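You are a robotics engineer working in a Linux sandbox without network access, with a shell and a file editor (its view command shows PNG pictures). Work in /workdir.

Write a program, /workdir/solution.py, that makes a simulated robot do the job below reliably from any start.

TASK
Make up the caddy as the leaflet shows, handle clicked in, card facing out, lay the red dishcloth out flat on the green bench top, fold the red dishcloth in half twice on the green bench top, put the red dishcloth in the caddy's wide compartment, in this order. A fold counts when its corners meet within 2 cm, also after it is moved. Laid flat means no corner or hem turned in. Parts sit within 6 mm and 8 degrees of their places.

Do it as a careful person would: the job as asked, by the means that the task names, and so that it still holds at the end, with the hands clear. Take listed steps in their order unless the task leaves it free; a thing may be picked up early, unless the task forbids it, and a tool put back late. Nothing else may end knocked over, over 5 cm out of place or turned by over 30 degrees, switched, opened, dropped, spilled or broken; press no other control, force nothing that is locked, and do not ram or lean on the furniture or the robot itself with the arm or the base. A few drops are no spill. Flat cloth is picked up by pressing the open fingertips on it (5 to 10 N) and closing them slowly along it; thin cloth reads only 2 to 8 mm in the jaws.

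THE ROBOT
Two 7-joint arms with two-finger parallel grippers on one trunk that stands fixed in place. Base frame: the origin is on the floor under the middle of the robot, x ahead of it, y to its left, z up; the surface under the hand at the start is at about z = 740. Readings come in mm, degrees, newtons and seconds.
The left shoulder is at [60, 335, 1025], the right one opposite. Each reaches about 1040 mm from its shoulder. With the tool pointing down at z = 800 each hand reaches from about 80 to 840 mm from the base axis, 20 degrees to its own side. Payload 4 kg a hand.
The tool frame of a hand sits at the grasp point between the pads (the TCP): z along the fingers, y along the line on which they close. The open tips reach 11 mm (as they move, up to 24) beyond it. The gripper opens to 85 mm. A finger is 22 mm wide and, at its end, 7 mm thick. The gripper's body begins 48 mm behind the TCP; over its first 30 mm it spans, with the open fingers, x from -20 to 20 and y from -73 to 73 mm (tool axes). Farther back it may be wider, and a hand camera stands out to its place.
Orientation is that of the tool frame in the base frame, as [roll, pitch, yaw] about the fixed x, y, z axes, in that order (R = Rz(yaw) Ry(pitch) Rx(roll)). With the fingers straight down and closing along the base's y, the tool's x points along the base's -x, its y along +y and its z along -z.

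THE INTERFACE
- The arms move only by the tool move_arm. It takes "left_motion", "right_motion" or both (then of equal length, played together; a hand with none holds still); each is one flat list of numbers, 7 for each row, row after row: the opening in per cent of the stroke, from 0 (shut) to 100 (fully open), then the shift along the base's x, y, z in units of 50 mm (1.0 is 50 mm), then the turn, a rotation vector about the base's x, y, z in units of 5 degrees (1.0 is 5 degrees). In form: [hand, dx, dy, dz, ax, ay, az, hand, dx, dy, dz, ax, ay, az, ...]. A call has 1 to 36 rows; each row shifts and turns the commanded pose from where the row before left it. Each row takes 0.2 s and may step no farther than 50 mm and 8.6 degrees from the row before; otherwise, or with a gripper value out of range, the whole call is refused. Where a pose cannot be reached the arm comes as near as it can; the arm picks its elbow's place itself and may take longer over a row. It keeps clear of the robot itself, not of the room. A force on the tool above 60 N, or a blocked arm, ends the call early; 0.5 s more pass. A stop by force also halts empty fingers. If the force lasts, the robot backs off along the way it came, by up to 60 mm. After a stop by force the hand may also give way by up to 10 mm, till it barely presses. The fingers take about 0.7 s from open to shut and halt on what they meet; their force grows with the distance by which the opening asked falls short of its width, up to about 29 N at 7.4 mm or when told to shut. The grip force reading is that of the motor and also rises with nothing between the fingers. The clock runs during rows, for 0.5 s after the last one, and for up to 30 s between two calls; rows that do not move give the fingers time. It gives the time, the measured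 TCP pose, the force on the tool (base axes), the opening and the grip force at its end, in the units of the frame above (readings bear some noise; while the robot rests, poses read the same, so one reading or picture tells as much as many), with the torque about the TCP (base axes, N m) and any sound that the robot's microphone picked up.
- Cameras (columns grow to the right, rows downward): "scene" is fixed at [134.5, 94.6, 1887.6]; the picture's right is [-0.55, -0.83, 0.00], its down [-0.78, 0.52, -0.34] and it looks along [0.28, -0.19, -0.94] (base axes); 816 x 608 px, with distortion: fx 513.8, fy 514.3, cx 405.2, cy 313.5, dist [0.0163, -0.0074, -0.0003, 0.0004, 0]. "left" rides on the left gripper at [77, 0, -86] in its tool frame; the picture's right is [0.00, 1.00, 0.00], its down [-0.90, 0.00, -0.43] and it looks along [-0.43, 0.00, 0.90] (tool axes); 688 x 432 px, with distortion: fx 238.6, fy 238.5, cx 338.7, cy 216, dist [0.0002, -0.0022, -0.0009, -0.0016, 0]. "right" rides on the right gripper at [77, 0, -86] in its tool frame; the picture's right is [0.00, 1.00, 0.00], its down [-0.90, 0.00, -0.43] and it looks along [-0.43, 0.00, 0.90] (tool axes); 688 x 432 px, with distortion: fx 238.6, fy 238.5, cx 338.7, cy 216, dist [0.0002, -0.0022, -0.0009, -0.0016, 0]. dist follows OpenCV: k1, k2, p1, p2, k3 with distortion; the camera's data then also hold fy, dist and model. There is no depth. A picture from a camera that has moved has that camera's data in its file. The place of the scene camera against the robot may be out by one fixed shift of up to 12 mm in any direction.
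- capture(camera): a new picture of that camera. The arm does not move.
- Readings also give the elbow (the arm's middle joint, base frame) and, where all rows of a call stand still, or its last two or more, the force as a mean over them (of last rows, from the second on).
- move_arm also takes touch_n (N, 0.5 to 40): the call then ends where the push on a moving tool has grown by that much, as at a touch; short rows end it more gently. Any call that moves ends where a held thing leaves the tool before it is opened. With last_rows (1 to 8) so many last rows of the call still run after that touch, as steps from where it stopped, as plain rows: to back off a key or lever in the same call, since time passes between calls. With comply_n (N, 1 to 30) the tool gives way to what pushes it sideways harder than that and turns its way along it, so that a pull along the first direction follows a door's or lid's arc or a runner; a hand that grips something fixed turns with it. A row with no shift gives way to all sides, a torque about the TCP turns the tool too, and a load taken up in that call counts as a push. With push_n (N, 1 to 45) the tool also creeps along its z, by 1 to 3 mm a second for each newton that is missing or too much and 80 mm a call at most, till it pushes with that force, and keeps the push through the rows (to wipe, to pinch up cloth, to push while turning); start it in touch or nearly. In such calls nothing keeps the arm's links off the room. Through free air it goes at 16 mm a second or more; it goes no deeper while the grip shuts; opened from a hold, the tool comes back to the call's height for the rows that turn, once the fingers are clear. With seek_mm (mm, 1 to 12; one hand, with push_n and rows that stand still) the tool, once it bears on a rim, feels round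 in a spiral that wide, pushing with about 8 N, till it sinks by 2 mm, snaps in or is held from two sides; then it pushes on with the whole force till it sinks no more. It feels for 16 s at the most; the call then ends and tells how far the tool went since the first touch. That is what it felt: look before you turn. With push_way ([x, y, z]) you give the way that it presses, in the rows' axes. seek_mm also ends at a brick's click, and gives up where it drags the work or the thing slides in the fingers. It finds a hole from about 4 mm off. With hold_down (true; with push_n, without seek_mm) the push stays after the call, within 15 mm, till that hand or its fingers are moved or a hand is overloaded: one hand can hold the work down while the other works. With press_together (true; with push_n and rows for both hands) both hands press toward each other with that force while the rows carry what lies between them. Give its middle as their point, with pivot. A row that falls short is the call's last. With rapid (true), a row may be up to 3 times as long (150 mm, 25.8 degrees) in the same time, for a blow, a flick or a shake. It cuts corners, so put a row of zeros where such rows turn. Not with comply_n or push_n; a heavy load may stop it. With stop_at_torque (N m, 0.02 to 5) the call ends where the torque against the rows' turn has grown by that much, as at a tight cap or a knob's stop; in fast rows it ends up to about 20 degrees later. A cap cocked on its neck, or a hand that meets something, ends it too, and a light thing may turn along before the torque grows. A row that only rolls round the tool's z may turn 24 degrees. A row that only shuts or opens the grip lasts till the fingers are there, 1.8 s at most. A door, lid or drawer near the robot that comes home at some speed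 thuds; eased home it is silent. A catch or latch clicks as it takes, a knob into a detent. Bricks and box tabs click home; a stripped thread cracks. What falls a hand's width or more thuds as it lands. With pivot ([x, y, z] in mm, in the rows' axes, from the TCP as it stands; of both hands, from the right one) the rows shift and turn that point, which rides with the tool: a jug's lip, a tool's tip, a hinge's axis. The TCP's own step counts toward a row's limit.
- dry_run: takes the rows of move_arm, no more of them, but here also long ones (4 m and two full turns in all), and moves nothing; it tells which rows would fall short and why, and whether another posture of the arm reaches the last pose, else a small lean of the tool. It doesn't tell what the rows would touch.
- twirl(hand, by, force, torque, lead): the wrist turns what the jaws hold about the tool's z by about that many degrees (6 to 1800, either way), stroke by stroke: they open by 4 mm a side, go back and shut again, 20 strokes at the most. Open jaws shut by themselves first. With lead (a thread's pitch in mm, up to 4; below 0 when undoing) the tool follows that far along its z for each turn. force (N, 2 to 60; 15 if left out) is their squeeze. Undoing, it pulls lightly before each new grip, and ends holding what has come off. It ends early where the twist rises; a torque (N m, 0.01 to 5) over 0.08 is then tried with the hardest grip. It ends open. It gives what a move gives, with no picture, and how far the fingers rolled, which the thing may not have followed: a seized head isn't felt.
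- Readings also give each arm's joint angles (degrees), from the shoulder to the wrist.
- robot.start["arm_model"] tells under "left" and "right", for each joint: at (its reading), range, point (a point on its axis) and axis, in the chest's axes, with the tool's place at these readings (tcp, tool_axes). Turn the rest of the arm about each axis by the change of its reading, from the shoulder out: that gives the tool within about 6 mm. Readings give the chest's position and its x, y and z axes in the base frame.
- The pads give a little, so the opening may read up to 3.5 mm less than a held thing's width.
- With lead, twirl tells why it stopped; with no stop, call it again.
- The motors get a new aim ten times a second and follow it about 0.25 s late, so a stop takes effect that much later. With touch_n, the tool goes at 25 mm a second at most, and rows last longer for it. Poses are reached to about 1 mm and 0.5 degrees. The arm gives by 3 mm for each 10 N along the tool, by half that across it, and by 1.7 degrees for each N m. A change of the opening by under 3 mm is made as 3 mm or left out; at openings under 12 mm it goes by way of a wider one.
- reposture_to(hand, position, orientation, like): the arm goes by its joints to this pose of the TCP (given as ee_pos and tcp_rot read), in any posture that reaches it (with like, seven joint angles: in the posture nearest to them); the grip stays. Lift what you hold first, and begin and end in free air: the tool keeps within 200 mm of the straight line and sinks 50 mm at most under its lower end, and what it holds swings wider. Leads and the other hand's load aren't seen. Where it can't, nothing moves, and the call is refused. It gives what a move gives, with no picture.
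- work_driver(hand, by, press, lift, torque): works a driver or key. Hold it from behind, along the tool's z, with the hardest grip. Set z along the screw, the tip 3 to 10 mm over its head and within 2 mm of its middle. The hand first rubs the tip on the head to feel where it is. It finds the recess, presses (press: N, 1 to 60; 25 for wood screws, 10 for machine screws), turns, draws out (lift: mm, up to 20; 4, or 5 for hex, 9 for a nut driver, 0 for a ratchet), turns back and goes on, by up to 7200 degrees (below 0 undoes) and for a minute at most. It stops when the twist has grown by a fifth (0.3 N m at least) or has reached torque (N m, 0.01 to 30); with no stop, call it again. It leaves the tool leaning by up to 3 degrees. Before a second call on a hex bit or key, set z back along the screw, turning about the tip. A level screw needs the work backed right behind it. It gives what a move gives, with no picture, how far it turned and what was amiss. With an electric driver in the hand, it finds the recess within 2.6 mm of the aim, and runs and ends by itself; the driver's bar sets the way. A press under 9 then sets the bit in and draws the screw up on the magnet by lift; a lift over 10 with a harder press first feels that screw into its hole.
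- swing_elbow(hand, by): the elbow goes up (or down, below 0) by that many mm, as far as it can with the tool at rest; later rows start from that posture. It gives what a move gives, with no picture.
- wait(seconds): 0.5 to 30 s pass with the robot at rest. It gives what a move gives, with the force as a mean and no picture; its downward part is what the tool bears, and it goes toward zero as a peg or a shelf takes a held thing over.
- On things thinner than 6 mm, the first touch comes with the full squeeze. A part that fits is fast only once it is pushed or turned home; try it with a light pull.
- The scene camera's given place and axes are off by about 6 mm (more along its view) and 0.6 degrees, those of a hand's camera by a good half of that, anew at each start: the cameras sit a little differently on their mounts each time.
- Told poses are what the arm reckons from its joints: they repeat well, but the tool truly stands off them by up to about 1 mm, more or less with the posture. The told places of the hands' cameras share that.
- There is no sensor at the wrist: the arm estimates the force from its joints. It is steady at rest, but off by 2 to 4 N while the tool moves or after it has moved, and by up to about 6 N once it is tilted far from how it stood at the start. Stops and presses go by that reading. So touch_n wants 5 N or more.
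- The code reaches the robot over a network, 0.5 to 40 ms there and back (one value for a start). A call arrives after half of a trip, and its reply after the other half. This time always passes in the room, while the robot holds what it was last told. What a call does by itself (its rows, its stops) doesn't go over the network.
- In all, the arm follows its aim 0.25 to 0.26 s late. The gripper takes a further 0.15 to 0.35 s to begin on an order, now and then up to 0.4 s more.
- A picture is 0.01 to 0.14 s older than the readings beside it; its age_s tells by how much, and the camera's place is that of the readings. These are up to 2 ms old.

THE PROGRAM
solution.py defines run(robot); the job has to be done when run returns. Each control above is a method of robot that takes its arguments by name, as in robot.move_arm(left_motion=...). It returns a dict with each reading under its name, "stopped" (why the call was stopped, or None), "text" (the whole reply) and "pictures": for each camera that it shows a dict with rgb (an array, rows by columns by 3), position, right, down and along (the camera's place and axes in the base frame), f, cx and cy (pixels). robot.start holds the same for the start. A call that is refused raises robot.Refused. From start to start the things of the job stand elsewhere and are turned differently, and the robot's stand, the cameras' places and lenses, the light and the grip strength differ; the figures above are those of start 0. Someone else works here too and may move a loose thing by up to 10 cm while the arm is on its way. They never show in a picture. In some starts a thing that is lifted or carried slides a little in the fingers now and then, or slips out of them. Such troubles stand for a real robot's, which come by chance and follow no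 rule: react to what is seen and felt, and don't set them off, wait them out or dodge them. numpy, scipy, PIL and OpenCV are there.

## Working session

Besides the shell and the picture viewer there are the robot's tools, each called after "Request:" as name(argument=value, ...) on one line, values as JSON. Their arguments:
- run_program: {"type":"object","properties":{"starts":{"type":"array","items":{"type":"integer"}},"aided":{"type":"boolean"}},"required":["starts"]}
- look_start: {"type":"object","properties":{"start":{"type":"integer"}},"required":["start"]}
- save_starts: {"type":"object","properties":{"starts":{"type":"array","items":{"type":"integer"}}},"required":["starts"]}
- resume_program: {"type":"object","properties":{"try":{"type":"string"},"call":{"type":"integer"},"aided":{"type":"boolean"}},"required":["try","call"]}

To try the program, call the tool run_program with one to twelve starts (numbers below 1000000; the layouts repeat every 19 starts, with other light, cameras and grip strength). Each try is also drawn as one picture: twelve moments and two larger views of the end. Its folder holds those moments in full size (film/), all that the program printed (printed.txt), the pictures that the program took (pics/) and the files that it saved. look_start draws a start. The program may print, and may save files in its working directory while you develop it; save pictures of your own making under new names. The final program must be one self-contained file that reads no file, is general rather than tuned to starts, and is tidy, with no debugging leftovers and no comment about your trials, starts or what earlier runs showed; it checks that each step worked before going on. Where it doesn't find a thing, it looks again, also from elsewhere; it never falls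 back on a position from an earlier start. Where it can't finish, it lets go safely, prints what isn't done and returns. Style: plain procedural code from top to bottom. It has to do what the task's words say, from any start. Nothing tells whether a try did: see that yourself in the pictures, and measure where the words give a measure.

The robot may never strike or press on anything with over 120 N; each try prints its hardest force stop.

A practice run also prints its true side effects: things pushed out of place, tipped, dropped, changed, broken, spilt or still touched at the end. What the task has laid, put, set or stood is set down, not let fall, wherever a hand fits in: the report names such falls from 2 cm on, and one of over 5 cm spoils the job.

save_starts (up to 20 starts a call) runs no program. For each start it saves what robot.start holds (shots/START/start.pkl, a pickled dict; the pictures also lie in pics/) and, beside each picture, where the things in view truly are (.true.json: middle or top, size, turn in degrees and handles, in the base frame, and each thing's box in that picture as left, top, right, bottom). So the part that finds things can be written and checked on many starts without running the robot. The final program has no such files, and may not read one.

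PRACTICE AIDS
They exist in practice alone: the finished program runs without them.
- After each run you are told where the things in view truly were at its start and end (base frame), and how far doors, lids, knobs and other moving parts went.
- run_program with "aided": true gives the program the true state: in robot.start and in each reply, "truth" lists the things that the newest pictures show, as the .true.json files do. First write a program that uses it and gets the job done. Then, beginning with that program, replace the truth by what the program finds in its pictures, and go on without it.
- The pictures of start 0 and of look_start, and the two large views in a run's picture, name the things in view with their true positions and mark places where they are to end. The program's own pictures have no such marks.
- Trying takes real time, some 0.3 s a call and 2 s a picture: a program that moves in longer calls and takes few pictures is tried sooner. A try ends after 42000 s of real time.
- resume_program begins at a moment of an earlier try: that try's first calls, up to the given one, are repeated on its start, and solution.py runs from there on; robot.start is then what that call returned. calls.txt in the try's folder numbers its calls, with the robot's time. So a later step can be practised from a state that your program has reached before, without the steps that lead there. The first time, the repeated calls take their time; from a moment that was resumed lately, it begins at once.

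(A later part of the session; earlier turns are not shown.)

```bash
cd /workdir; cat src/g_cloth.py
```

```text
# ---------------------------------------------------------------- handling the cloth

def view_cloth(hand="left", z=1045.0):
    """The cloth as a hand sees it from above; looks again where it is not wholly in the picture."""
    set_opening(hand, 85)
    rest(other(hand))
    for rise in (0, 20, 70, 70):
        cloth = see_cloth(look(hand, [*state["cloth"], BENCH_Z], z + rise, 180), state["cloth"])
        SHOW(cloth)  #D
        state["cloth"] = state["middle"] if cloth is None else (cloth["outline"].min(0) + cloth["outline"].max(0)) / 2
        if cloth is not None and (cloth["whole"] or rise == 70):
            return cloth
    raise Trouble("the dishcloth is not to be seen")


def slide_fingers(hands, opening, drift=None, **options):
    """Opens or shuts the fingers slowly; the hands drift by a level step or sway in their places."""
    count = max(1, int(abs(state["opening"][hands[0]] - opening) / 4))
    plan = {}
    for hand in hands:
        sway = 0.75 * tool_axes(here(hand))[:2, 1]
        steps = [sway * (-1) ** i * (1 + (i > 0)) if drift is None else np.asarray(drift) / count for i in range(count)]
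        plan[hand] = [row(hand, here(hand), shifted(here(hand), step), w)
                      for step, w in zip(steps, np.linspace(state["opening"][hand], opening, count + 1)[1:])]
        plan[hand] += [row(hand, here(hand), here(hand), opening)] * 2
        set_opening(hand, opening)
        state["holds"].pop(hand, None)
    play(plan, **options)


def touch_pose(hand, place, yaw, lean=(0.0, 0.0)):
    """The pose that sets both fingertips on a place; far off or close by, the tool leans across its closing line."""
    p = pose(place, BENCH_Z + TIP, yaw, lean)
    way = heading(yaw) * np.sign(heading(yaw) @ (p[:2] - SHOULDER[hand][:2]))
    for _ in range(22):
        p[4:] += way * (1 if stretch_of(hand, p) > 705 else -1 if cramped(hand, p) else 0)
    return shifted(p, -18 * tool_axes(p)[:2, 2])


def approach(spots):
    """Paths that bring hands to just over their poses, from their own sides, and an idle hand out of the way."""
    paths = {}
    for hand in HANDS:
        up = within_reach(hand, at_height(here(hand), max(here(hand)[2], 930)))
        if hand in spots:
            p = spots[hand]
            aside = shifted(at_height(p, 950), 110 * SIDE_OF[hand] * LEFTWARD)
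            paths[hand] = [up, within_reach(hand, aside), within_reach(hand, at_height(p, 870)), shifted(p, dz=24)]
        elif hand not in state["holds"]:
            paths[hand] = [up] + [rest_pose(hand)] * 3
    return paths


def pinch(spots, opening=42.0, press=7.0, drift=None):
    """Presses the open fingertips on the cloth, closes them along it and lifts a little; a hand that misses tries again."""
    for hand in spots:
        set_opening(hand, opening)
    if any(cramped(h, p) for h, p in spots.items()) or not can_follow(approach(spots)):
        raise Setback("the arms do not reach that part of the dishcloth")
    move_both(approach(spots))
    for extra in (0, 1, 2):
        wide = opening + 6 * extra
        if extra:
            grip(list(spots), wide)
        move_both({h: [shifted(p, dz=4 - (wide - 42) / 4.5)] for h, p in spots.items()}, speed=25, touch_n=10)
        play({h: [row(h, here(h), here(h))] * 3 for h in spots}, push_n=press + extra)
        slide_fingers(list(spots), 0, drift, push_n=press + extra)
        print("pinch", [(h, here(h), width(h)) for h in spots]); TC()  #D
        move_both({h: [shifted(here(h), dz=22)] for h in spots}, speed=60)
        print("   lifted", [width(h) for h in spots])  #D
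        state["holds"].update({h: 0.5 for h in spots if width(h) > 1.6})
        spots = {h: p for h, p in spots.items() if h not in state["holds"]}
        if not spots:
            return
    raise Slipped("the fingers get no hold of the dishcloth")


def release(hands, opening=32.0):
    """Opens the fingers just over the bench so that the pinched lip falls forward, and draws them out from under it."""
    opening_paths, leaving_paths = {}, {}
    for hand in hands:
        set_opening(hand, opening)
        state["holds"].pop(hand, None)
        slope = max(0, -tool_axes(here(hand))[0, 2])
        opening_paths[hand] = [shifted(here(hand), d * AHEAD, d - 2 + 2 * d * slope) for d in (2, 4, 6)]
        clear = shifted(opening_paths[hand][-1], (5 + 45 * slope) * AHEAD, 50 * (1 - slope))
        leaving_paths[hand] = [within_reach(hand, clear), within_reach(hand, pose(clear, 930, clear[3], clear[4:] * [0, 1]))]
    move_both(opening_paths, speed=18)
    move_both(leaving_paths, speed=150)


def spread(way):
    """Undoes both pinches on the bench: the rear fingers hold the cloth while the front ones draw the ridge flat."""
    play({h: [row(h, here(h), here(h))] * 7 for h in HANDS}, push_n=8)
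    slide_fingers(HANDS, 50, 25 * way, push_n=9)
    move_both({h: [shifted(here(h), 18 * way)] for h in HANDS}, speed=30, push_n=6)
    move_both({h: [shifted(here(h), dz=100)] for h in HANDS}, speed=150)


def put_cloth_down():
    """Lowers whatever the hands still hold of the cloth onto the free part of the bench, and lets go."""
    holding = [hand for hand in HANDS if hand in state["holds"]]
    state["holds"].clear()
    for hand in HANDS:
        if hand not in holding:
            set_opening(hand, 60)
            withdraw(hand)
    if holding:
        middle = np.mean([here(hand)[:2] for hand in holding], 0)
        shift = state["middle"] + [50, 0] - middle
        over = {h: at_height(shifted(here(h), shift), max(here(h)[2], 900)) for h in holding}
        move_both({h: [within_reach(h, p), within_reach(h, at_height(p, 790))] for h, p in over.items()})
        release(holding, 50)
        state["cloth"] = state["middle"]
    for hand in holding:
        withdraw(hand)


# ---------------------------------------------------------------- carrying the cloth in both hands

def toe_in(span, yaws):
    """How far the fingers of two hands lean together when close; most where a camera lies between them."""
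    return 0 if span >= 180 else 5 if span >= 150 or yaws["left"] - yaws["right"] > 90 else 11


def abreast(middle, span, z, yaws, lean=0.0, line=LEFTWARD):
    """Poses of both hands a span apart along a line, with their fingers leaning ahead."""
    return {hand: within_reach(hand, pose(middle + side * span / 2 * line, z, yaws[hand],
                                          lean * AHEAD - side * toe_in(span, yaws) * line))
            for hand, side in SIDE_OF.items()}


def as_paths(stations):
    return {hand: [station[hand] for station in stations] for hand in HANDS}


def hand_span():
    return np.linalg.norm((here("left") - here("right"))[:2])


def lane():
    """How far to the left the cloth is laid down."""
    return np.clip(0, state["middle"][1] - 70, state["middle"][1] + 70)


def lifting(holds, yaws, top):
    """The stations on which two hands lift the cloth and turn to stand abreast over the middle of the lane."""
    middle, line = (holds["left"] + holds["right"])[:2] / 2, (holds["left"] - holds["right"])[:2]
    return [abreast(middle + share * ([state["middle"][0], lane()] - middle), np.linalg.norm(line), 860 + share * (top - 860),
                    {hand: holds[hand][3] + share * (yaws[hand] - holds[hand][3]) for hand in HANDS},
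                    line=heading(angle_of(line) + share * wrap(90 - angle_of(line))))
            for share in np.linspace(0, 1, 4)]


def laying(path, span, yaws):
    """The stations along a path, each of whose points is a way behind the front edge, y, a height and a lean."""
    return [abreast(np.array([state["front"] + x, y]), span, z, yaws, lean) for x, y, z, lean in path]


def drawing_in(length, y, end):
    """The path on which doubled cloth is drawn in over the bench's front edge, so that no hem lands on its tip.

    The fingers point back along the cloth, since a bend at their tips would shift the layers against each other.
    """
    return [(-32, y, 795 + length, 0), (-30, y, 722 + length, -8), (32, y, 688 + length, -36), (145, y, 779, -45), (end, y, 772, -45)]


def spreading_out(way, top, end=272):
    """The path on which cloth is laid down by its hem; going ahead, it is drawn in over the bench's front edge."""
    if way[0] > 0:
        path = (-32, top, 0), (-32, 955, 0), (70, 872, 5), (200, 810, 15), (end - 10, 803, 20), (end, 790, 20), (end, 767, 0)
    else:
        path = (355, 1008, 0), (295, 975, 0), (98, 805, -20), (88, 790, -20), (88, 767, 0)
    return [(x, lane(), z, lean) for x, z, lean in path]


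def plan_carry(places, turns, path, lean=0.0):
    """The poses at which to pinch two places and the yaws at which to lay them down along a path, if the arms can."""
    line = places["left"] - places["right"]
    span = np.linalg.norm(line)
    for left_yaw, right_yaw in ((270, 90), (270, 270), (90, 90), (90, 270))[:3 + (span > 225)]:
        yaws, spots = {"left": left_yaw, "right": right_yaw}, {}
        for hand, side in SIDE_OF.items():
            wanted, easy = yaws[hand] + turns[hand], easy_yaw(hand, places[hand])
            yaw = np.clip(wanted, easy - 158, easy + 158)
            toe = side * toe_in(span, yaws) * unit(line)
            p = touch_pose(hand, places[hand], yaw, lean * left_of(-unit(line)) - toe)
            if abs(yaw - wanted) < 15 and not cramped(hand, p):
                spots[hand] = p
        if len(spots) == 2:
            coming, going = approach(spots), as_paths(lifting(spots, yaws, path[0][2]) + laying(path, span, yaws))
            if can_follow({hand: coming[hand] + going[hand] for hand in HANDS}):
                return spots, yaws
    return None


def plan_across(right, left, insets, path, lean=0.0):
    """The plan for carrying the cloth by a line across it, pinched so far in from the line's ends."""
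    along = unit(left - right)
    places = {"right": right + insets[0] * along, "left": left - insets[1] * along}
    return plan_carry(places, dict.fromkeys(HANDS, wrap(angle_of(along) - 90)), path, lean)


def carry(yaws, path, longest=0.0):
    """Lets the cloth hang from both hands, draws it taut up to a longest span, and lays it down along a path."""
    top = path[0][2]
    move_both(as_paths(lifting({hand: here(hand) for hand in HANDS}, yaws, top)), speed=180)
    span = longest or hand_span() - 2
    if longest > hand_span() + 12:
        taut = abreast(np.array([state["middle"][0], lane()]), longest, top, yaws)
        if move_both(as_paths([taut]), speed=25, touch_n=7)["stopped"]:
            span = hand_span() - 8
        print("stretch", longest, hand_span(), force("left"), force("right"))  #D
    stations = laying(path, span, yaws)
    move_both(as_paths(stations[:1]), speed=180)
    print("hangs", [(here(h), width(h)) for h in HANDS]); TC()  #D
    move_both(as_paths(stations[1:]), speed=140)
    print("laid", [(here(h), width(h)) for h in HANDS]); TC()  #D


# ---------------------------------------------------------------- laying the cloth out

def lay_by_hem(cloth, last_way):
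    """Takes the best hem, other than the one held last, near both its ends and lays the cloth out; gives the way."""
    choices = [(hem["worth"] + 25 * way[0] - 10 * (hem["into"] @ way) + 60 * min(0, hem["into"] @ last_way), hem, way)
               for hem in hems_of(cloth) for way in (AHEAD, -AHEAD) if hem["into"] @ way < 0.45]
    for worth, hem, way in sorted(choices, key=lambda choice: -choice[0]):
        print("hem", [(p["place"], p["corner"]) for p in hem["pinches"]], "len %d worth %d" % (hem["length"], worth), way)  #D
        pinches = dict(zip(HANDS, hem["pinches"][::-int(way[0])]))
        path = spreading_out(way, 1020 if hem["length"] > SIDE - 45 else 1080)
        plan = plan_carry({hand: pinches[hand]["place"] for hand in HANDS},
                          {hand: wrap(angle_of(pinches[hand]["into"]) - angle_of(-way)) for hand in HANDS}, path)
        if plan:
            pinch(plan[0])
            carry(plan[1], path, hem["length"] + 2)
            spread(way)
            return way
    return None


def trail(cloth, corner):
    """Lets the cloth hang by a corner and draws it to one side, so that its lowest corner trails; gives the hand."""
    hand = "left" if corner["tip"][1] > 0 else "right"
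    way = SIDE_OF[hand] * LEFTWARD
    _, along, into = free_hem(cloth, corner) if "ways" in corner else (0, corner["inward"], np.zeros(2))
    place = corner["tip"] + 39 * along + 15 * into
    turn = angle_of(-way) - angle_of(corner["inward"])
    start, end = state["middle"] - 160 * way, state["middle"] + 215 * way
    yaw, last = min(((y, y + turn + k) for y in angle_of(along) + 90 + np.arange(-540, 541, 180) for k in (-360, 0, 360)),
                    key=lambda yaws: abs(yaws[1] - yaws[0]) + abs(yaws[1] - 180 - 90 * SIDE_OF[hand]) / 2 + 100 * sum(
                        twist_of(hand, pose(xy, 0, y)) for xy, y in ((place, yaws[0]), (start, yaws[1]), (end, yaws[1]))))
    print("trail", hand, place, yaw, last)  #D
    pinch({hand: touch_pose(hand, place, yaw)})
    travel(hand, shifted(here(hand), dz=200), pose(start, 1165, last))
    TC()  #D
    travel(hand, pose(state["middle"] + 80 * way, 960, last), pose(end, 860, last), speed=180)
    return hand


def open_out(cloth, corner):
    """Trails the cloth from one hand, takes it near its tail with the other, and lays it down stretched between them."""
    hand = trail(cloth, corner)
    free, way = other(hand), SIDE_OF[hand] * LEFTWARD
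    set_opening(free, 85)
    tail = state["middle"] - 60 * way
    cloth = see_cloth(look(free, [*tail, BENCH_Z], 970, 180), tail)
    SHOW(cloth)  #D
    if cloth is None:
        raise Slipped("the dishcloth is not where it was drawn to")
    held = here(hand)[:3] + TIP * tool_axes(here(hand))[:, 2]
    beside = [c for c in cloth["corners"] if 235 < np.linalg.norm(held - [*c["tip"], BENCH_Z]) < SIDE and free_hem(cloth, c)[0] > 60]
    if beside:
        _, along, into = free_hem(cloth, beside[0])
        place = beside[0]["tip"] + 39 * along + 15 * into
    else:
        place, along = place_by_tail(cloth, tip_of(cloth, -way)["tip"])
    if np.linalg.norm(place - held[:2]) < 170:
        raise Setback("the dishcloth does not trail")
    print("second", len(beside), place, along, np.linalg.norm(held - [*place, BENCH_Z]))  #D
    pinch({free: touch_pose(free, place, nearest_yaw(free, place, angle_of(along) + 90, near=180 + 90 * SIDE_OF[free]))})
    turn = wrap(90 - angle_of(here("left") - here("right")))
    yaws = {h: np.clip(here(h)[3] + turn, 180 - 55 * side - 150, 180 - 55 * side + 150) for h, side in SIDE_OF.items()}
    carry(yaws, spreading_out(AHEAD, 1100, 295), min(np.linalg.norm(held - [*place, BENCH_Z]) + 10, 320))
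    release(HANDS, 50)


def turn_over(cloth):
    """Lays the cloth on its other face, with a deep flap on top that falls open when it is next lifted."""
    middle, way, size = rectangle_of(cloth, AHEAD)
    line = middle - (size[0] / 2 - 95) * way
    ticks = section(cloth, line, left_of(way))[0]
    path = drawing_in(170, lane(), 260)
    plan = plan_across(line + ticks[0] * left_of(way), line + ticks[-1] * left_of(way), (16, 16), path)
    if plan:
        print("turn over")  #D
        pinch(plan[0])
        carry(plan[1], path)
        release(HANDS)


def lay_out_flat():
    """Works on the cloth until it is seen to lie flat; gives that view."""
    way, best, stale = np.zeros(2), 0.0, 0
    for _ in range(ROUNDS):
        cloth = view_cloth()
        if lies_flat(cloth):
            return cloth
        share = cloth["area"] / SIDE ** 2
        best, stale = (share, 0) if share > best + 0.03 else (best, stale + 1)
        try:
            if stale > 3 and share > 0.85:
                way, best = AHEAD, 0.0
                turn_over(cloth)
            else:
                stuck = stale > 2 and share <= 0.85
                way = None if stuck else lay_by_hem(cloth, way)
            if way is None:
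                way, best = AHEAD, 0.0 if stuck else best
                corners = cloth["corners"] + [tip_of(cloth)]
                open_out(cloth, corners[stale % len(corners)])
            state["cloth"] = np.array([state["middle"][0] + 10, lane()])
        except Setback as setback:
            print("SETBACK", setback)  #D
            way = np.zeros(2)
            put_cloth_down()
    raise Trouble("the dishcloth does not come to lie flat")


# ---------------------------------------------------------------- folding and stowing

def check_folded(cloth, length, breadth):
    """Makes sure that the cloth is a rectangle of this size, with no layer jutting out and no corner turned in."""
    size = rectangle_of(cloth, AHEAD)[2]
    print("FOLDED", size, cloth["area"] / (length * breadth)); TC()  #D
    if size[0] > length + 18 or size[1] > breadth + 20 or cloth["area"] < 0.93 * length * breadth:
        raise Setback("the dishcloth's corners do not meet")
    return cloth


def fold(plan, path, **pinching):
    """Picks the cloth up by its middle line and lays it down doubled, with the fold ahead; gives the view of it."""
    if not plan:
        raise Setback("the arms do not reach the dishcloth's middle line")
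    pinch(plan[0], **pinching)
    carry(plan[1], path)
    release(HANDS)
    state["cloth"] = np.array([state["front"] + path[-1][0] - 60, path[-1][1]])
    return view_cloth(z=1000)


def fold_first(cloth):
    path = drawing_in(117, lane(), max(195, 480 - state["front"]))
    plan = plan_across(*fold_line(cloth, AHEAD), (16, 16), path)
    return check_folded(fold(plan, path), SIDE / 2, SIDE)


def fold_second(cloth):
    """Pinches wide, so that the lower layer comes up between the pads as well."""
    path = drawing_in(105, 25, max(180, 440 - state["front"]))
    near, far = fold_line(cloth, -LEFTWARD)
    plan = plan_across(near, far, (27, 14), path) or plan_across(far, near, (14, 27), path)
    return check_folded(fold(plan, path, opening=72, press=6), SIDE / 2, SIDE / 2)


def stow(cloth):
    """Draws the caddy up to the folded cloth, takes the cloth by its fold and draws it in over the caddy's rim."""
    rest("left")
    bring_caddy(np.array([state["front"] + 165, cloth["outline"][:, 1].min() - 200, 180]), BY_POCKET, state["caddy"][:2])
    cloth = check_folded(view_cloth(z=1000), SIDE / 2, SIDE / 2)
    middle, way, _ = rectangle_of(cloth, AHEAD)
    lip = middle + (section(cloth, middle, way)[0][-1] - 10) * way
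    ticks = section(cloth, lip - 20 * way, left_of(way))[0]
    x, y = on(state["caddy"], (155, 0)) - [state["front"], 0]
    path = [(x - 35, lane(), 925, 0), (x - 35, y, 925, 0), (x - 35, y, 868, 0), (x + 15, y, 832, 0), (x + 65, y, 787, 0), (x + 135, y, 778, 0)]
    plan = plan_across(lip + ticks[0] * left_of(way), lip + ticks[-1] * left_of(way), (20, 20), path, -8)
    if not plan:
        raise Setback("the arms do not reach the dishcloth's fold")
    pinch(plan[0], opening=54, press=5, drift=-19 * way)
    carry(plan[1], path)
    release(HANDS)
    state["cloth"] = on(state["caddy"], (60, 0))
    cloth = check_folded(view_cloth("right", 980), SIDE / 2, SIDE / 2)
    if np.abs(cloth["outline"] - on(state["caddy"], (50, 0))).max() > 112:
        raise Setback("the dishcloth does not lie within the wide compartment")


def clear_caddy():
    """Takes the cloth out of the caddy, if it lies there, and stands the caddy aside."""
    cloth = view_cloth("right")
    middle = on(state["caddy"], (60, 0))
    places = np.argwhere(cv2.erode(cloth["mask"], disc(25)))[:, ::-1] + cloth["origin"]
    distances = np.linalg.norm(places - middle, axis=1)
    if np.any(distances < 55):
        pinch({"right": shifted(touch_pose("right", places[distances.argmin()], 180), dz=10)})
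        travel("right", at_height(here("right"), 1170))
        put_cloth_down()
    park_caddy()


def fold_and_stow_cloth():
    """Lays the cloth out, folds it twice and stows it; where a step goes wrong, begins anew with laying it out."""
    stowing = False
    for _ in range(5):
        try:
            if stowing:
                clear_caddy()
            stowing = False
            state["step"] = 1
            cloth = lay_out_flat()
            print("FLAT"); TC()  #D
            state["step"] = 2
            cloth = fold_second(fold_first(cloth))
            state["step"], stowing = 3, True
            return stow(cloth)
        except Setback as setback:
            print("SETBACK", setback)  #D
            put_cloth_down()
    raise Trouble("the dishcloth does not stay folded")


# ---------------------------------------------------------------- the job

def let_go_safely():
    """Sets down whatever is held and takes the hands clear, as far as the arms allow."""
    try:
        if state["step"] == 0 and "left" in state["holds"]:
            set_back(*state["taken"])
        put_cloth_down()
    except (Trouble, state["robot"].Refused):
        grip(HANDS, 85)


def run(robot):
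    state.clear()
    state.update(robot=robot, step=0, holds={}, mount={hand: np.zeros(6) for hand in HANDS},
                 opening={hand: 85.0 for hand in HANDS})
    note(robot.start)
    try:
        make_up_caddy()
        fold_and_stow_cloth()
        print("Done: the caddy is made up and the folded dishcloth lies in its wide compartment.")
    except (Trouble, robot.Refused) as trouble:
        let_go_safely()
        print(f"Stopped, as {trouble}. Not done: {'; '.join(STEPS[state['step']:])}.")
```

```bash
cd /workdir; cat src/a_head.py src/b_motion.py src/c_camera.py
```

```text
from contextlib import suppress

import cv2
import numpy as np
from scipy.ndimage import gaussian_filter
from scipy.optimize import least_squares
from scipy.spatial.transform import Rotation

HANDS = ("left", "right")
SHOULDER = {"left": np.array([60.0, 335.0, 1025.0]), "right": np.array([60.0, -335.0, 1025.0])}
SIDE_OF = {"left": 1, "right": -1}
EASY_JOINTS = [0, 22, 0, 86, 0, 72, 0]
CAMERA_IN_TOOL = np.array([77.0, 0.0, -86.0])
SIGHT_IN_TOOL = np.array([-0.15, 0.0, 1.0])
FINGER_ROW = 245
BENCH_Z = 740.0
TRAY_Z = 746.0
CADDY_Z = 744.0
CLEAR_Z = 885.0
AHEAD, LEFTWARD = np.eye(2)
TIP = 24.0
SIDE = 290.0
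STRIPE = 11.0
CHECK = SIDE / 6 - STRIPE
ROUNDS = 16
STEPS = ("making up the caddy", "laying the dishcloth out flat", "folding it twice", "putting it in the caddy")

COLOURS = {"teal": (-1.15, 0.5, 0.5), "white": (0, 0, 1), "pale": (-0.6, 0, 1.3), "wood": (1, 0, -1.5), "green": (-0.8, 1, -0.2)}
HOLE_X = -6.3
HOLES = {"brush": (64, 23.2), "tub": (0, 25.4), "bottle": (-64, 22.4)}

# The parts in the leaflet's order: place on the tray (from the insert), place in the caddy (foot above its floor),
# fingertips on the part, turn and lean of the tool against the part, width in the jaws, depth of the seat.
PARTS = {
    "insert": dict(tray=(0, 0, 0), home=(-109, 0, 0), tips=(29, 0, 33), turn=180, lean=15, width=50, depth=36),
    "handle": dict(tray=(65, 0, 0), home=(-58.4, 0, 0), tips=(0, 0, 104), turn=270, lean=0, width=6, depth=36),
    "brush": dict(tray=(-100, -72, -90), home=(HOLE_X, 64, 0), tips=(0, 0, 60), turn=180, lean=0, width=31, depth=30),
    "tub": dict(tray=(-100, 0, -90), home=(HOLE_X, 0, 0), tips=(0, 0, 72), turn=180, lean=0, width=47, depth=30),
    "bottle": dict(tray=(-100, 72, -90), home=(HOLE_X, -64, 0), tips=(0, 0, 109), turn=180, lean=0, width=24, depth=30),
    "card": dict(tray=(-168, 50, -90), home=(50, -108.3, 8), tips=(0, 0, 40), turn=180, lean=0, width=1, depth=28),
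    "pad": dict(tray=(-168, -62, -90), home=(50, 120, 8), tips=(0, 0, 36), turn=270, lean=0, width=62, depth=24),
}
# How each thing is looked at: the point aimed at, the tool's turn against the thing, and the tool's height.
VIEWS = {"caddy": ((0, 15), 270, 995), "insert": ((-60, 0), 180, 960), "handle": ((55, 0), 180, 960),
         "brush": ((-40, 0), 180, 930), "tub": ((-35, 0), 180, 930), "bottle": ((-30, 0), 180, 940),
         "card": ((0, 70), 180, 930), "pad": ((0, 0), 270, 900)}
# Where the caddy is held to slide it, empty and made up: the point, the tool's height, the width in the jaws.
BY_CHANNEL = ((-58.4, 0), 780, 15)
BY_POCKET = ((50, 121), 768, 72)

state = {}


class Trouble(Exception):
    """A step that cannot be completed."""


class Setback(Trouble):
    """A step that went wrong and may be begun anew."""


class Slipped(Setback):
    """A held thing has left the fingers."""


# ---------------------------------------------------------------- geometry

def unit(v):
    v = np.asarray(v, float)
    return v / max(np.linalg.norm(v), 1e-9)


def heading(angle):
    return np.array([np.cos(np.radians(angle)), np.sin(np.radians(angle))])


def left_of(way):
    return np.array([-way[1], way[0]])


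def angle_of(v):
    return float(np.degrees(np.arctan2(v[1], v[0])))


def wrap(angle, period=360.0):
    return (angle + period / 2) % period - period / 2


def turn_matrix(vector):
    return Rotation.from_rotvec(vector, degrees=True).as_matrix()


def pose(xy, z, yaw, lean=(0.0, 0.0)):
    """A tool pose: place, yaw, and the lean of the fingers towards x and y in degrees."""
    return np.array([xy[0], xy[1], z, yaw, lean[0], lean[1]], float)


def tool_axes(p):
    return turn_matrix([p[5], -p[4], 0]) @ turn_matrix([0, 0, p[3]]) @ np.diag([-1.0, 1.0, -1.0])


def shifted(p, dxy=(0.0, 0.0), dz=0.0):
    return p + np.array([dxy[0], dxy[1], dz, 0, 0, 0])


def at_height(p, z):
    return shifted(p, dz=z - p[2])


# ---------------------------------------------------------------- arms

def other(hand):
    return "right" if hand == "left" else "left"


def note(reply):
    """Keeps a reply's readings and follows each tool's yaw without wrapping it."""
    state["reply"] = reply
    state["clicked"] = state.get("clicked") or "snap" in reply["text"] or "click" in reply["text"]
    for hand in HANDS:
        axes = Rotation.from_euler("xyz", reply[hand + "_tcp_rot"], degrees=True).as_matrix()
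        lean = unit(axes[:2, 2]) * np.degrees(np.arccos(np.clip(-axes[2, 2], -1, 1)))
        upright = turn_matrix([-lean[1], lean[0], 0]) @ axes
        place = np.array(reply[hand + "_ee_pos"], float)
        expected = easy_yaw(hand, place) - SIDE_OF[hand] * reply[hand + "_joint angles"][6]
        yaw = expected + wrap(angle_of(-upright[:2, 0]) - expected)
        state[hand] = pose(place, place[2], yaw, lean)
    return reply


def here(hand):
    return state[hand].copy()


def width(hand):
    return state["reply"][hand + "_width"]


def force(hand):
    return np.array(state["reply"][hand + "_wrist_force"], float)


def row(hand, start, end, opening=None):
    turn = Rotation.from_matrix(tool_axes(end) @ tool_axes(start).T).as_rotvec(degrees=True)
    opening = state["opening"][hand] if opening is None else opening
    return [min(100.0, opening / 0.85), *((end - start)[:3] / 50), *(turn / 5)]


def play(rows, **options):
    """Plays rows for one or both hands, up to the first stop."""
    count = len(next(iter(rows.values())))
    calls = -(-count // 36)
    for part in np.array_split(np.arange(count), calls):
        motion = {hand + "_motion": [float(v) for i in part for v in rows[hand][i]] for hand in rows}
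        reply = note(state["robot"].move_arm(**motion, **options))
        if reply["stopped"]:
            break
    return reply


def steps_along(paths, stride, turn):
    """The hands' poses, in step, through equally long lists of poses, at most so many mm and degrees apart."""
    steps = {hand: [here(hand)] for hand in paths}
    for leg in zip(*paths.values()):
        ways = [end - steps[hand][-1] for hand, end in zip(paths, leg)]
        count = max(max(np.linalg.norm(w[:3]) / stride, np.linalg.norm(w[3:]) / turn) for w in ways)
        for hand, end in zip(paths, leg):
            steps[hand] += list(np.linspace(steps[hand][-1], end, max(1, int(np.ceil(count))) + 1)[1:])
    return steps


def can_follow(paths):
    """Whether the arms could go through these poses, by a dry run."""
    steps = steps_along(paths, 400, 60)
    motion = {h + "_motion": [float(v) for a, b in zip(s, s[1:]) for v in row(h, a, b)] for h, s in steps.items()}
    text = state["robot"].dry_run(**motion)["text"]
    if "every row is in reach" not in text: print("dry", text[:300])  #D
    return "every row is in reach" in text


def move_both(paths, speed=220.0, turn=40.0, **options):
    """Moves the hands through equally long lists of poses, in step, at mm/s and degrees/s."""
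    steps = steps_along(paths, speed / 5, turn / 5)
    while True:
        reply = play({h: [row(h, a, b) for a, b in zip(s, s[1:])] for h, s in steps.items()}, **options)
        check_holds()
        if "left the tool" not in (reply["stopped"] or ""):
            break
        done = int(np.argmin(sum(np.linalg.norm(np.array(s[1:]) - here(h), axis=1) for h, s in steps.items())))
        steps = {h: [here(h)] + s[min(done + 2, len(s) - 1):] for h, s in steps.items()}
    if not options:
        for hand in paths:
            if np.linalg.norm((here(hand) - steps[hand][-1])[:3]) > 12:
                raise Setback(f"the {hand} arm did not get where it was sent")
    return reply


def check_holds():
    """Raises Slipped if a hand that should hold something has shut on nothing."""
    for hand, least in list(state["holds"].items()):
        if width(hand) < least:
            del state["holds"][hand]
            raise Slipped(f"the {hand} hand lost its hold")


def move(hand, *poses, **options):
    return move_both({hand: poses}, **options)


def set_opening(hand, opening):
    """The opening that the hand's next rows ask for."""
    state["opening"][hand] = opening


def grip(hands, opening, step=85.0, **options):
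    """Brings the fingers to an opening, by at least the step in each row."""
    hands = [hands] if isinstance(hands, str) else hands
    count = max(1, int(min(abs(state["opening"][h] - opening) for h in hands) / step))
    plan = {}
    for hand in hands:
        openings = np.linspace(state["opening"][hand], opening, count + 1)[1:]
        plan[hand] = [row(hand, here(hand), here(hand), w) for w in openings]
        set_opening(hand, opening)
        state["holds"].pop(hand, None)
    return play(plan, **options)


def easy_yaw(hand, xy):
    """The yaw at which the last joint is in the middle of its range."""
    return angle_of(np.asarray(xy[:2]) - SHOULDER[hand][:2]) + 180


def twist_of(hand, p):
    """By how much a pose turns the last joint beyond its comfortable range."""
    return max(0, abs(p[3] - easy_yaw(hand, p)) - 158)


def nearest_yaw(hand, xy, yaw, period=180.0, near=None):
    """Of the yaws that differ by the period, the comfortable one nearest to the present one."""
    near = here(hand)[3] if near is None else near
    return min((yaw + period * k for k in range(-8, 9)), key=lambda y: abs(y - near) + 100 * twist_of(hand, pose(xy, 0, y)))


def wrist_of(hand, p):
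    """The way from shoulder to wrist; the arm is straight when it is 735 mm long."""
    return p[:3] - 310 * tool_axes(p)[:, 2] - SHOULDER[hand]


def stretch_of(hand, p):
    return np.linalg.norm(wrist_of(hand, p))


def cramped(hand, p):
    """Whether a pose folds the elbow shut, stands the upper arm upright or brings the tool in line with the forearm."""
    wrist, tool = wrist_of(hand, p), tool_axes(p)[:, 2]
    length = np.clip(np.linalg.norm(wrist), 200, 730)
    rise = np.arctan2(wrist[2], np.linalg.norm(wrist[:2]))
    upper_arm = np.degrees(rise + np.arccos((length ** 2 + 78645) / (842 * length)))
    forearm = np.degrees(rise - np.arccos((length ** 2 - 78645) / (628 * length)))
    return length < 255 or upper_arm > 85 or forearm - angle_of([tool[:2] @ unit(wrist[:2]), tool[2]]) < 11


def within_reach(hand, p):
    """The pose, leaned so that the arm is neither stretched straight nor cramped."""
    away = unit(p[:2] - SHOULDER[hand][:2])
    p = p.copy()
    for _ in range(45):
        if stretch_of(hand, p) > 690:
            p[4:] += away
        elif cramped(hand, p):
            p[4] -= 1
        else:
            break
    return p


def travel(hand, *poses, speed=240.0):
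    """Moves a hand through free air, leaning it on the way wherever the arm needs that."""
    path = [here(hand), *poses]
    steps = []
    for start, end in zip(path, path[1:]):
        count = int(max(np.linalg.norm((end - start)[:3]) / (speed / 5 - 4), np.linalg.norm((end - start)[3:]) / 8)) + 1
        steps += [within_reach(hand, p) for p in np.linspace(start, end, count + 1)[1:]]
    move(hand, *steps, speed=speed, turn=42)


def go_to(hand, p, z=930.0):
    """Goes up to a height at least, across, and down to a pose."""
    z = max(z, p[2], here(hand)[2])
    travel(hand, at_height(here(hand), z), at_height(p, z), p)


def rest_pose(hand):
    place = SHOULDER[hand][:2] + [360, 200 * SIDE_OF[hand]]
    return pose(place, 1000, easy_yaw(hand, place))


def rest(hand):
    """Takes a hand out to its own side, unless it is there."""
    if np.linalg.norm((here(hand) - rest_pose(hand))[:3]) > 20:
        go_to(hand, rest_pose(hand))


def withdraw(hand):
    """Takes an empty hand up and aside from wherever it has stopped, and on to an easy posture."""
    aside = shifted(here(hand), 90 * SIDE_OF[hand] * LEFTWARD)
    with suppress(Setback):
        travel(hand, shifted(here(hand), dz=60), at_height(aside, max(aside[2], 950)))
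    ready_arm(hand)


def ready_arm(hand):
    """Brings an arm to an easy posture, with the elbow up and the last joint centred."""
    p = pose(SHOULDER[hand][:2] + [450, 0], 1020, 180)
    turn = Rotation.from_matrix(tool_axes(p)).as_euler("xyz", degrees=True)
    note(state["robot"].reposture_to(hand=hand, position=p[:3].tolist(), orientation=turn.tolist(), like=EASY_JOINTS))


# ---------------------------------------------------------------- cameras

def take(camera):
    """A new picture, with the camera's place and axes corrected for how it sits on its mount."""
    picture = dict(state["robot"].capture(camera=camera)["pictures"][camera])
    picture["position"] = np.asarray(picture["position"], float)
    picture["axes"] = np.stack([picture[k] for k in ("right", "down", "along")], 1)
    picture["free rows"] = FINGER_ROW - 35 * (camera in state["holds"])
    picture["calibrated"] = state["mount"][camera].any()
    return remounted(picture, state["mount"][camera])


def remounted(picture, mount):
    """The picture with its camera shifted and turned in its own axes."""
    axes = picture["axes"]
    return {**picture, "position": picture["position"] + axes @ mount[:3], "axes": axes @ turn_matrix(mount[3:])}


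def project(picture, points):
    """Pixels of points in the base frame; what lies behind the camera falls far outside."""
    local = (np.asarray(points, float) - picture["position"]) @ picture["axes"]
    depth = np.maximum(local[..., 2], 1e-3)
    x, y = np.clip(local[..., 0] / depth, -3, 3), np.clip(local[..., 1] / depth, -3, 3)
    k1, k2, p1, p2, k3 = picture["dist"]
    r2 = np.minimum(x * x + y * y, 4.0)
    gain = 1 + r2 * (k1 + r2 * (k2 + r2 * k3))
    u = picture["cx"] + picture["f"] * (x * gain + 2 * p1 * x * y + p2 * (r2 + 2 * x * x))
    v = picture["cy"] + picture["fy"] * (y * gain + p1 * (r2 + 2 * y * y) + 2 * p2 * x * y)
    return np.stack([u, v], -1)


def plan_view(picture, image, middle, half, z, step=1.0, unseen=0.0):
    """An image laid onto a level plane; rows run along y and columns along x."""
    ticks = np.arange(-half, half + step / 2, step)
    x, y = np.meshgrid(middle[0] + ticks, middle[1] + ticks)
    uv = project(picture, np.stack([x, y, np.full_like(x, z)], -1)).astype(np.float32)
    return cv2.remap(image, uv[..., 0], uv[..., 1], cv2.INTER_LINEAR, borderValue=unseen)


def view_pose(hand, target, z, yaw):
    """The pose at a height from which a point shows amid the part of the picture that the fingers leave free."""
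    p = pose(target, z, nearest_yaw(hand, target, yaw, 360))
    for _ in range(6):
        p = within_reach(hand, pose(p, z, p[3]))
        camera, sight = p[:3] + tool_axes(p) @ CAMERA_IN_TOOL, tool_axes(p) @ SIGHT_IN_TOOL
        p[:2] += (target - camera - sight * (target[2] - camera[2]) / sight[2])[:2]
    return p


def look(hand, target, z, yaw):
    go_to(hand, view_pose(hand, np.asarray(target, float), z, yaw))
    return take(hand)
```

```bash
cd /workdir; cat dev/e30.py dev/st.py dev/e29.py dev/e28.py dev/devwrap.py dev/build.py; cat runs/040_start10/log.txt | cut -c1-260 | head -80
```

```text
def rel():
    oc = OC(); return (oc - oc.mean(0))[:, :2].T.round().tolist(), int(max(np.linalg.norm(a - b) for a in oc for b in oc))
def scoop_cycle(tag, opening, press, lean, drift, centre, lay_lean=0, inset=20):
    cloth = view_cloth(z=1000)
    print("#### ", tag, (opening, press, lean, drift, centre), "before", rel(), "size", rectangle_of(cloth, AHEAD)[2])
    middle, way, _ = rectangle_of(cloth, AHEAD)
    lip = middle + (section(cloth, middle, way)[0][-1] - centre) * way
    ticks = section(cloth, lip - 20 * way, left_of(way))[0]
    path = [(-32, 20, 925, 0), (-30, 20, 845, 0), (25, 20, 800, lay_lean), (135, 20, 780, lay_lean), (185, 20, 774, lay_lean)]
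    plan = plan_across(lip + ticks[0] * left_of(way), lip + ticks[-1] * left_of(way), (inset, inset), path, lean)
    x0 = OC()[:, 0]
    pinch(plan[0], opening=opening, press=press, drift=-drift * way)
    print("#### moved", OC()[:, 0] - x0, [width(h) for h in HANDS])
    take("right")
    carry(plan[1], path)
    release(HANDS)
    state["cloth"] = np.array([state["front"] + 130, 20])
    print("#### after", rel())
def dev_main(robot):
    restore(robot)
    scoop_cycle("b", 44, 6, -6, 21, 12)
    scoop_cycle("c", 54, 5, -10, 26, 10)
    scoop_cycle("d", 70, 6, -6, 33, 22)
    scoop_cycle("e", 60, 8, -12, 28, 12)
    scoop_cycle("a", 54, 5, -8, 19, 10)

def restore(robot):
    dev_init(robot); state.update({'front': np.int64(270), 'middle': np.array([450. ,   1.9]), 'tray edge': np.float64(272.3143795059675), 'caddy': np.array([ 433.7, -403.5,   -0. ]), 'mount': {'left': np.array([ 0.3, -0.6, -3.7, -0. ,  0.1,  0. ]), 'right': np.array([-1. , -1.9, -3. , -0.3, -0.2, -0.1]), 'scene': np.array([0., 0., 0., 0., 0., 0.])}}); state["cloth"] = np.array([398., 16.])
def OC(): return np.array(T("red dishcloth")["own_corners"])
def dev_main(robot):
    global fold_and_stow_cloth
    inner = fold_and_stow_cloth
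    def fold_and_stow_cloth():
        print("STATE", {k: state[k] for k in ("front", "middle", "tray edge", "caddy", "mount", "tray", "right end")})
        print("PARTS", {n: TRUE(n) for n in PARTS})
        inner()
    real_run(robot)
    print("PARTS", {n: TRUE(n) for n in PARTS})
ROUNDS = 10
def dev_main(robot):
    restore(robot)
    fold_and_stow_cloth(); print("DONE"); TC()
ROUNDS = 5


# ======== dev ========
import time as _time, pickle as _pickle, builtins as _b, sys as _sys
np.set_printoptions(precision=1, suppress=True, linewidth=220)
_log = open("log.txt", "w")
def print(*a, **k):
    _b.print("[%d %.1f]" % (_N[0], state.get("reply", {}).get("time_s", 0)), *a, file=_log); _log.flush()
_N = [0]; _REC = []
class _Proxy:
    def __init__(s, r): s.r = r; s.start = r.start; s.Refused = r.Refused; s.truth = {t["name"]: t for t in r.start.get("truth", [])}
    def __getattr__(s, name):
        f = getattr(s.r, name)
        def call(**kw):
            out = f(**kw); _N[0] += 1
            for t in out.get("truth", []) or []: s.truth[t["name"]] = t
            rec = {k: v for k, v in out.items() if k not in ("pictures",)}
            rec.update(call=name, n=_N[0], kw=kw, wall=_time.time(), who=[fr.f_code.co_name for fr in _frames()])
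            if name == "capture":
                p = dict(out["pictures"][kw["camera"]]); cv2.imwrite("p%03d.png" % _N[0], np.ascontiguousarray(p.pop("rgb")[:, :, ::-1])); rec["pic"] = p
            with open("rec.pkl", "ab") as fh: _pickle.dump(rec, fh)
            if out.get("stopped") and "as was asked" not in out["stopped"]: print("STOP", out["stopped"][:110])
            return out
        return call
def _frames():
    f = _sys._getframe(2); o = []
    while f and len(o) < 7: o.append(f); f = f.f_back
    return o
def T(name): return state["robot"].truth.get(name)
def TC():
    c = T("red dishcloth")
    if c:
        oc = np.array(c["own_corners"]); d = [int(np.linalg.norm(oc[i] - oc[j])) for i, j in ((0, 1), (1, 2), (2, 3), (3, 0), (0, 2), (1, 3))]
        print("      cloth", " ".join("%d,%d,%d" % (x, y, z - 740) for x, y, z in oc), "d", d, "open", c["lies_open"])
def SHOW(cloth):
    if cloth is None: return print("   see: nothing")
    c = T("red dishcloth"); oc = np.array(c["own_corners"]) if c else np.zeros((4, 3))
    def who(k): d = np.linalg.norm(oc[:, :2] - k["tip"], axis=1); return "%d:%.0f/f%.0f" % (d.argmin(), d.min(), k["flaw"])
    print("   see: area %.2f" % (cloth["area"] / SIDE ** 2), "whole" if cloth["whole"] else "CUT", [who(k) for k in cloth["all corners"]], "open", c and c["lies_open"])
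def dev_init(robot):
    state.update(robot=robot, step=0, holds={}, mount={c: np.zeros(6) for c in ('left', 'right', 'scene')}, opening={h: (robot.start[h + "_width"] if robot.start[h + "_grasp_force"] < 8 else 0) for h in HANDS}); note(robot.start)
def run(robot):
    import traceback
    try: dev_main(_Proxy(robot))
    except Exception: print(traceback.format_exc()); _b.print("EXC", traceback.format_exc()[-300:])
NAMES = {"insert": "white caddy insert", "handle": "teal caddy handle", "brush": "pot brush", "tub": "scouring powder tub", "bottle": "dish gel bottle", "card": "combo price card", "pad": "green scouring pad", "caddy": "teal caddy", "tray": "caddy parts tray"}
def tplace(name):
    t = T(NAMES[name])
    if not t: return np.full(3, np.nan)
    p = np.array([*t["centre"][:2], t["yaw"]], float)
    if name == "caddy":
        w = T("caddy's wide compartment"); p[:2] = on(p, (0, -11.5))
        if w: p[:2] = (p[:2] + on(np.array([*w["top"][:2], p[2]]), (-50, 0))) / 2
    return p
def ERR(name, place):
    d = place - tplace(name); d[2] = wrap(d[2]); return d
def TRUE(name):
    t = T(NAMES[name])
    if not t: return None
    c = tplace("caddy"); d = tplace(name) - c
    return np.array([d[:2] @ heading(c[2]), d[:2] @ heading(c[2] + 90), wrap(d[2])]), t["tilt"], t["foot_top_z"]
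import sys, glob, re
src = ''.join(open(f).read() for f in sorted(glob.glob('/workdir/src/*.py')))
if len(sys.argv) > 1:
    src = src.replace('def run(robot):', 'def real_run(robot):') + open('/workdir/dev/devwrap.py').read() + open('/workdir/dev/common.py').read() + ''.join(open(a).read() for a in sys.argv[1:])
else:
    src = re.sub(r'(?m)^.*  #D\n', '', src).replace('except Setback as setback:', 'except Setback:')
compile(src, 'solution.py', 'exec')
open('/workdir/solution.py', 'w').write(src)
[2 351.8]    see: area 0.27 whole ['1:141/f6', '3:141/f3', '2:2/f5'] open 0.25
[2 351.8] ####  b (44, 6, -6, 21, 12) before ([[2.0, -2.0, -2.0, 3.0], [1.0, 4.0, -4.0, -2.0]], 8) size [152.  156.5]
[8 362.9] pinch [('left', array([433.4,  71.4, 766.4, 272.6,  -5.7,  -5.1]), 3.6), ('right', array([437.3, -40.9, 770.4,  92. ,  -5.7,   5.1]), 6.0)]
[8 362.9]       cloth 321,-56,1 317,-52,2 317,-61,2 340,-62,5 d [5, 9, 23, 20, 6, 25] open 0.23
[9 364.4]    lifted [3.6, 2.8]
[9 364.4] #### moved [-3. -3. -3. 19.] [3.6, 2.8]
[12 368.2] hangs [(array([237.2,  76.7, 924.8, 269.6,  -0.1,  -4.8]), 3.6), (array([238.2, -36.8, 925.1,  89.8,  -0.4,   4.8]), 2.8)]
[12 368.2]       cloth 250,-35,27 239,-34,30 237,-42,29 228,-53,80 d [11, 8, 52, 60, 14, 54] open 0.08
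[13 371.3] laid [(array([455.4,  76. , 773.6, 270.1,   0.1,  -5. ]), 3.6), (array([456.5, -36. , 776. ,  90.1,   0.4,   5.4]), 2.8)]
[13 371.3]       cloth 346,-55,1 346,-54,3 334,-54,2 369,-62,3 d [2, 12, 35, 24, 12, 24] open 0.23
[15 374.9] #### after ([[-2.0, -2.0, -14.0, 18.0], [1.0, 2.0, 3.0, -5.0]], 33)
[18 382.9]    see: area 0.27 whole ['3:185/f21', '2:140/f9'] open 0.26
[18 382.9] ####  c (54, 5, -10, 26, 10) before ([[-2.0, -2.0, -14.0, 18.0], [1.0, 2.0, 3.0, -5.0]], 33) size [157. 157.]
[24 394.5] pinch [('left', array([457.6,  76.2, 770.8, 270.1,  -9.7,  -4.7]), 6.4), ('right', array([455.9, -31.9, 768.3,  89.6, -10.1,   5.2]), 4.1)]
[24 394.5]       cloth 339,-54,1 339,-53,3 328,-53,3 365,-60,4 d [2, 11, 37, 26, 11, 26] open 0.23
[25 395.9]    lifted [3.2, 3.2]
[25 395.9] #### moved [-13. -13. -11.  -3.] [3.2, 3.2]
[28 399.4] hangs [(array([237.4,  73.9, 924.5, 269.9,  -0.2,  -5.1]), 3.2), (array([238.2, -33.6, 924.3,  90.1,  -0. ,   4.8]), 3.2)]
[28 399.4]       cloth 253,-46,25 265,4,3 228,35,-15 243,-49,71 d [55, 51, 121, 47, 93, 88] open 0.09
[29 402.4] laid [(array([456.2,  74.1, 775.5, 270. ,  -0.1,  -4.8]), 3.2), (array([455.7, -33.7, 773.3,  90.1,  -0. ,   5.3]), 3.2)]
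[29 402.4]       cloth 326,-39,1 306,15,2 289,50,1 359,-46,2 d [57, 38, 118, 33, 96, 80] open 0.26
[31 406.0] #### after ([[7.0, -14.0, -31.0, 39.0], [-34.0, 20.0, 54.0, -40.0]], 117)
[34 413.8]    see: area 0.30 whole ['2:1/f6'] open 0.29
[34 413.8] ####  d (70, 6, -6, 33, 22) before ([[7.0, -14.0, -31.0, 39.0], [-34.0, 20.0, 54.0, -40.0]], 117) size [194.6 166.5]
[40 426.9] pinch [('left', array([437.2,  79.3, 767.3, 264.5,  -6.5,  -4.4]), 7.1), ('right', array([426.2, -24.9, 767.5,  84.7,  -5.2,   5.9]), 4.3)]
[40 426.9]       cloth 324,-42,1 299,12,2 282,46,1 353,-40,3 d [59, 38, 111, 29, 97, 74] open 0.24
[41 428.0]    lifted [5.2, 4.3]
[41 428.0] #### moved [ -6.  -9. -10.  -7.] [5.2, 4.3]
[44 433.0] hangs [(array([237.7,  74. , 924.3, 270.5,  -0.3,  -5. ]), 5.2), (array([238.8, -32.5, 925.9,  90.1,  -0.2,   5.2]), 4.3)]
[44 433.0]       cloth 233,-72,60 248,-5,-3 215,33,2 225,-51,96 d [93, 50, 126, 42, 121, 111] open 0.09
[45 436.4] laid [(array([455.8,  72.3, 777.5, 269.7,   0.1,  -5.2]), 3.6), (array([454.8, -33.4, 774.3,  90. ,   0.3,   4.7]), 4.3)]
[45 436.4]       cloth 355,-69,1 296,6,2 301,62,1 384,-47,2 d [95, 56, 137, 36, 141, 102] open 0.28
[47 440.1] #### after ([[22.0, -38.0, -33.0, 49.0], [-56.0, 18.0, 74.0, -36.0]], 141)
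[50 447.1]    see: area 0.33 whole [] open 0.32
[50 447.1] ####  e (60, 8, -12, 28, 12) before ([[22.0, -38.0, -33.0, 49.0], [-56.0, 18.0, 74.0, -36.0]], 141) size [192.2 189.8]
[56 458.8] pinch [('left', array([449.8,  74.6, 767.9, 272.1, -11.3,  -5.5]), 7.1), ('right', array([453.7, -33.9, 766. ,  91.9, -11.8,   4.3]), 4.8)]
[56 458.8]       cloth 352,-74,1 289,0,2 294,56,1 378,-49,2 d [97, 56, 134, 36, 142, 101] open 0.28
[57 459.8]    lifted [4.8, 4.8]
[57 459.8] #### moved [-3. -4.  0. -4.] [4.8, 4.8]
[60 464.2] hangs [(array([238.1,  73.5, 923.6, 270. ,  -0. ,  -5. ]), 4.8), (array([239.6, -33.6, 925. ,  89.8,  -0.1,   5. ]), 4.8)]
[60 464.2]       cloth 231,-72,59 248,12,-11 232,51,8 225,-44,91 d [110, 46, 126, 42, 133, 118] open 0.09
[61 468.5] laid [(array([455.8,  74.4, 775.6, 270. ,   0.1,  -4.9]), 3.6), (array([453.3, -33.9, 773.6,  89.8,   0.1,   4.9]), 4.8)]
[61 468.5]       cloth 356,-67,1 294,23,2 316,69,5 382,-44,8 d [109, 51, 130, 35, 141, 110] open 0.27
[63 472.3] #### after ([[21.0, -44.0, -25.0, 48.0], [-61.0, 26.0, 73.0, -38.0]], 141)
[66 479.4]    see: area 0.32 whole [] open 0.31
[66 479.4] ####  a (54, 5, -8, 19, 10) before ([[21.0, -44.0, -25.0, 48.0], [-61.0, 26.0, 73.0, -38.0]], 141) size [196.4 187.1]
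[72 490.7] pinch [('left', array([483.4,  60.2, 767.2, 250.1,  -8.9,  -2. ]), 1.5), ('right', array([444.8, -41.2, 766.5,  70.2,  -5.6,   7.6]), 4.3)]
[72 490.7]       cloth 355,-72,1 288,13,2 306,59,6 394,-49,19 d [108, 49, 139, 48, 139, 123] open 0.3
[73 491.6]    lifted [1.5, 4.3]
[77 499.9] pinch [('left', array([483.6,  58.9, 769.1, 250.3,  -8.6,  -2.1]), 6.4)]
[77 499.9]       cloth 360,-75,1 293,9,2 311,56,5 393,-50,10 d [107, 50, 134, 42, 139, 116] open 0.29
[78 501.4]    lifted [2.8]
[78 501.4] #### moved [ 7.  6.  6. 12.] [2.8, 4.3]
[81 505.7] hangs [(array([238.9,  73.1, 924.8, 269.9,   0.1,  -4.9]), 2.8), (array([238.6, -33.7, 924.3,  89.9,  -0.1,   5. ]), 4.3)]
[81 505.7]       cloth 243,-90,81 234,-17,-16 240,29,-5 234,-50,104 d [121, 47, 134, 47, 146, 124] open 0.09
[82 508.6] laid [(array([456.1,  73.2, 776.3, 269.9,  -0.1,  -4.9]), 2.8), (array([454.9, -32.6, 774.1,  90. ,   0. ,   5.1]), 4.3)]
[82 508.6]       cloth 382,-89,1 287,-17,2 297,32,6 409,-59,13 d [119, 50, 144, 42, 147, 129] open 0.29
[84 512.2] #### after ([[39.0, -56.0, -48.0, 64.0], [-55.0, 15.0, 64.0, -25.0]], 147)
```

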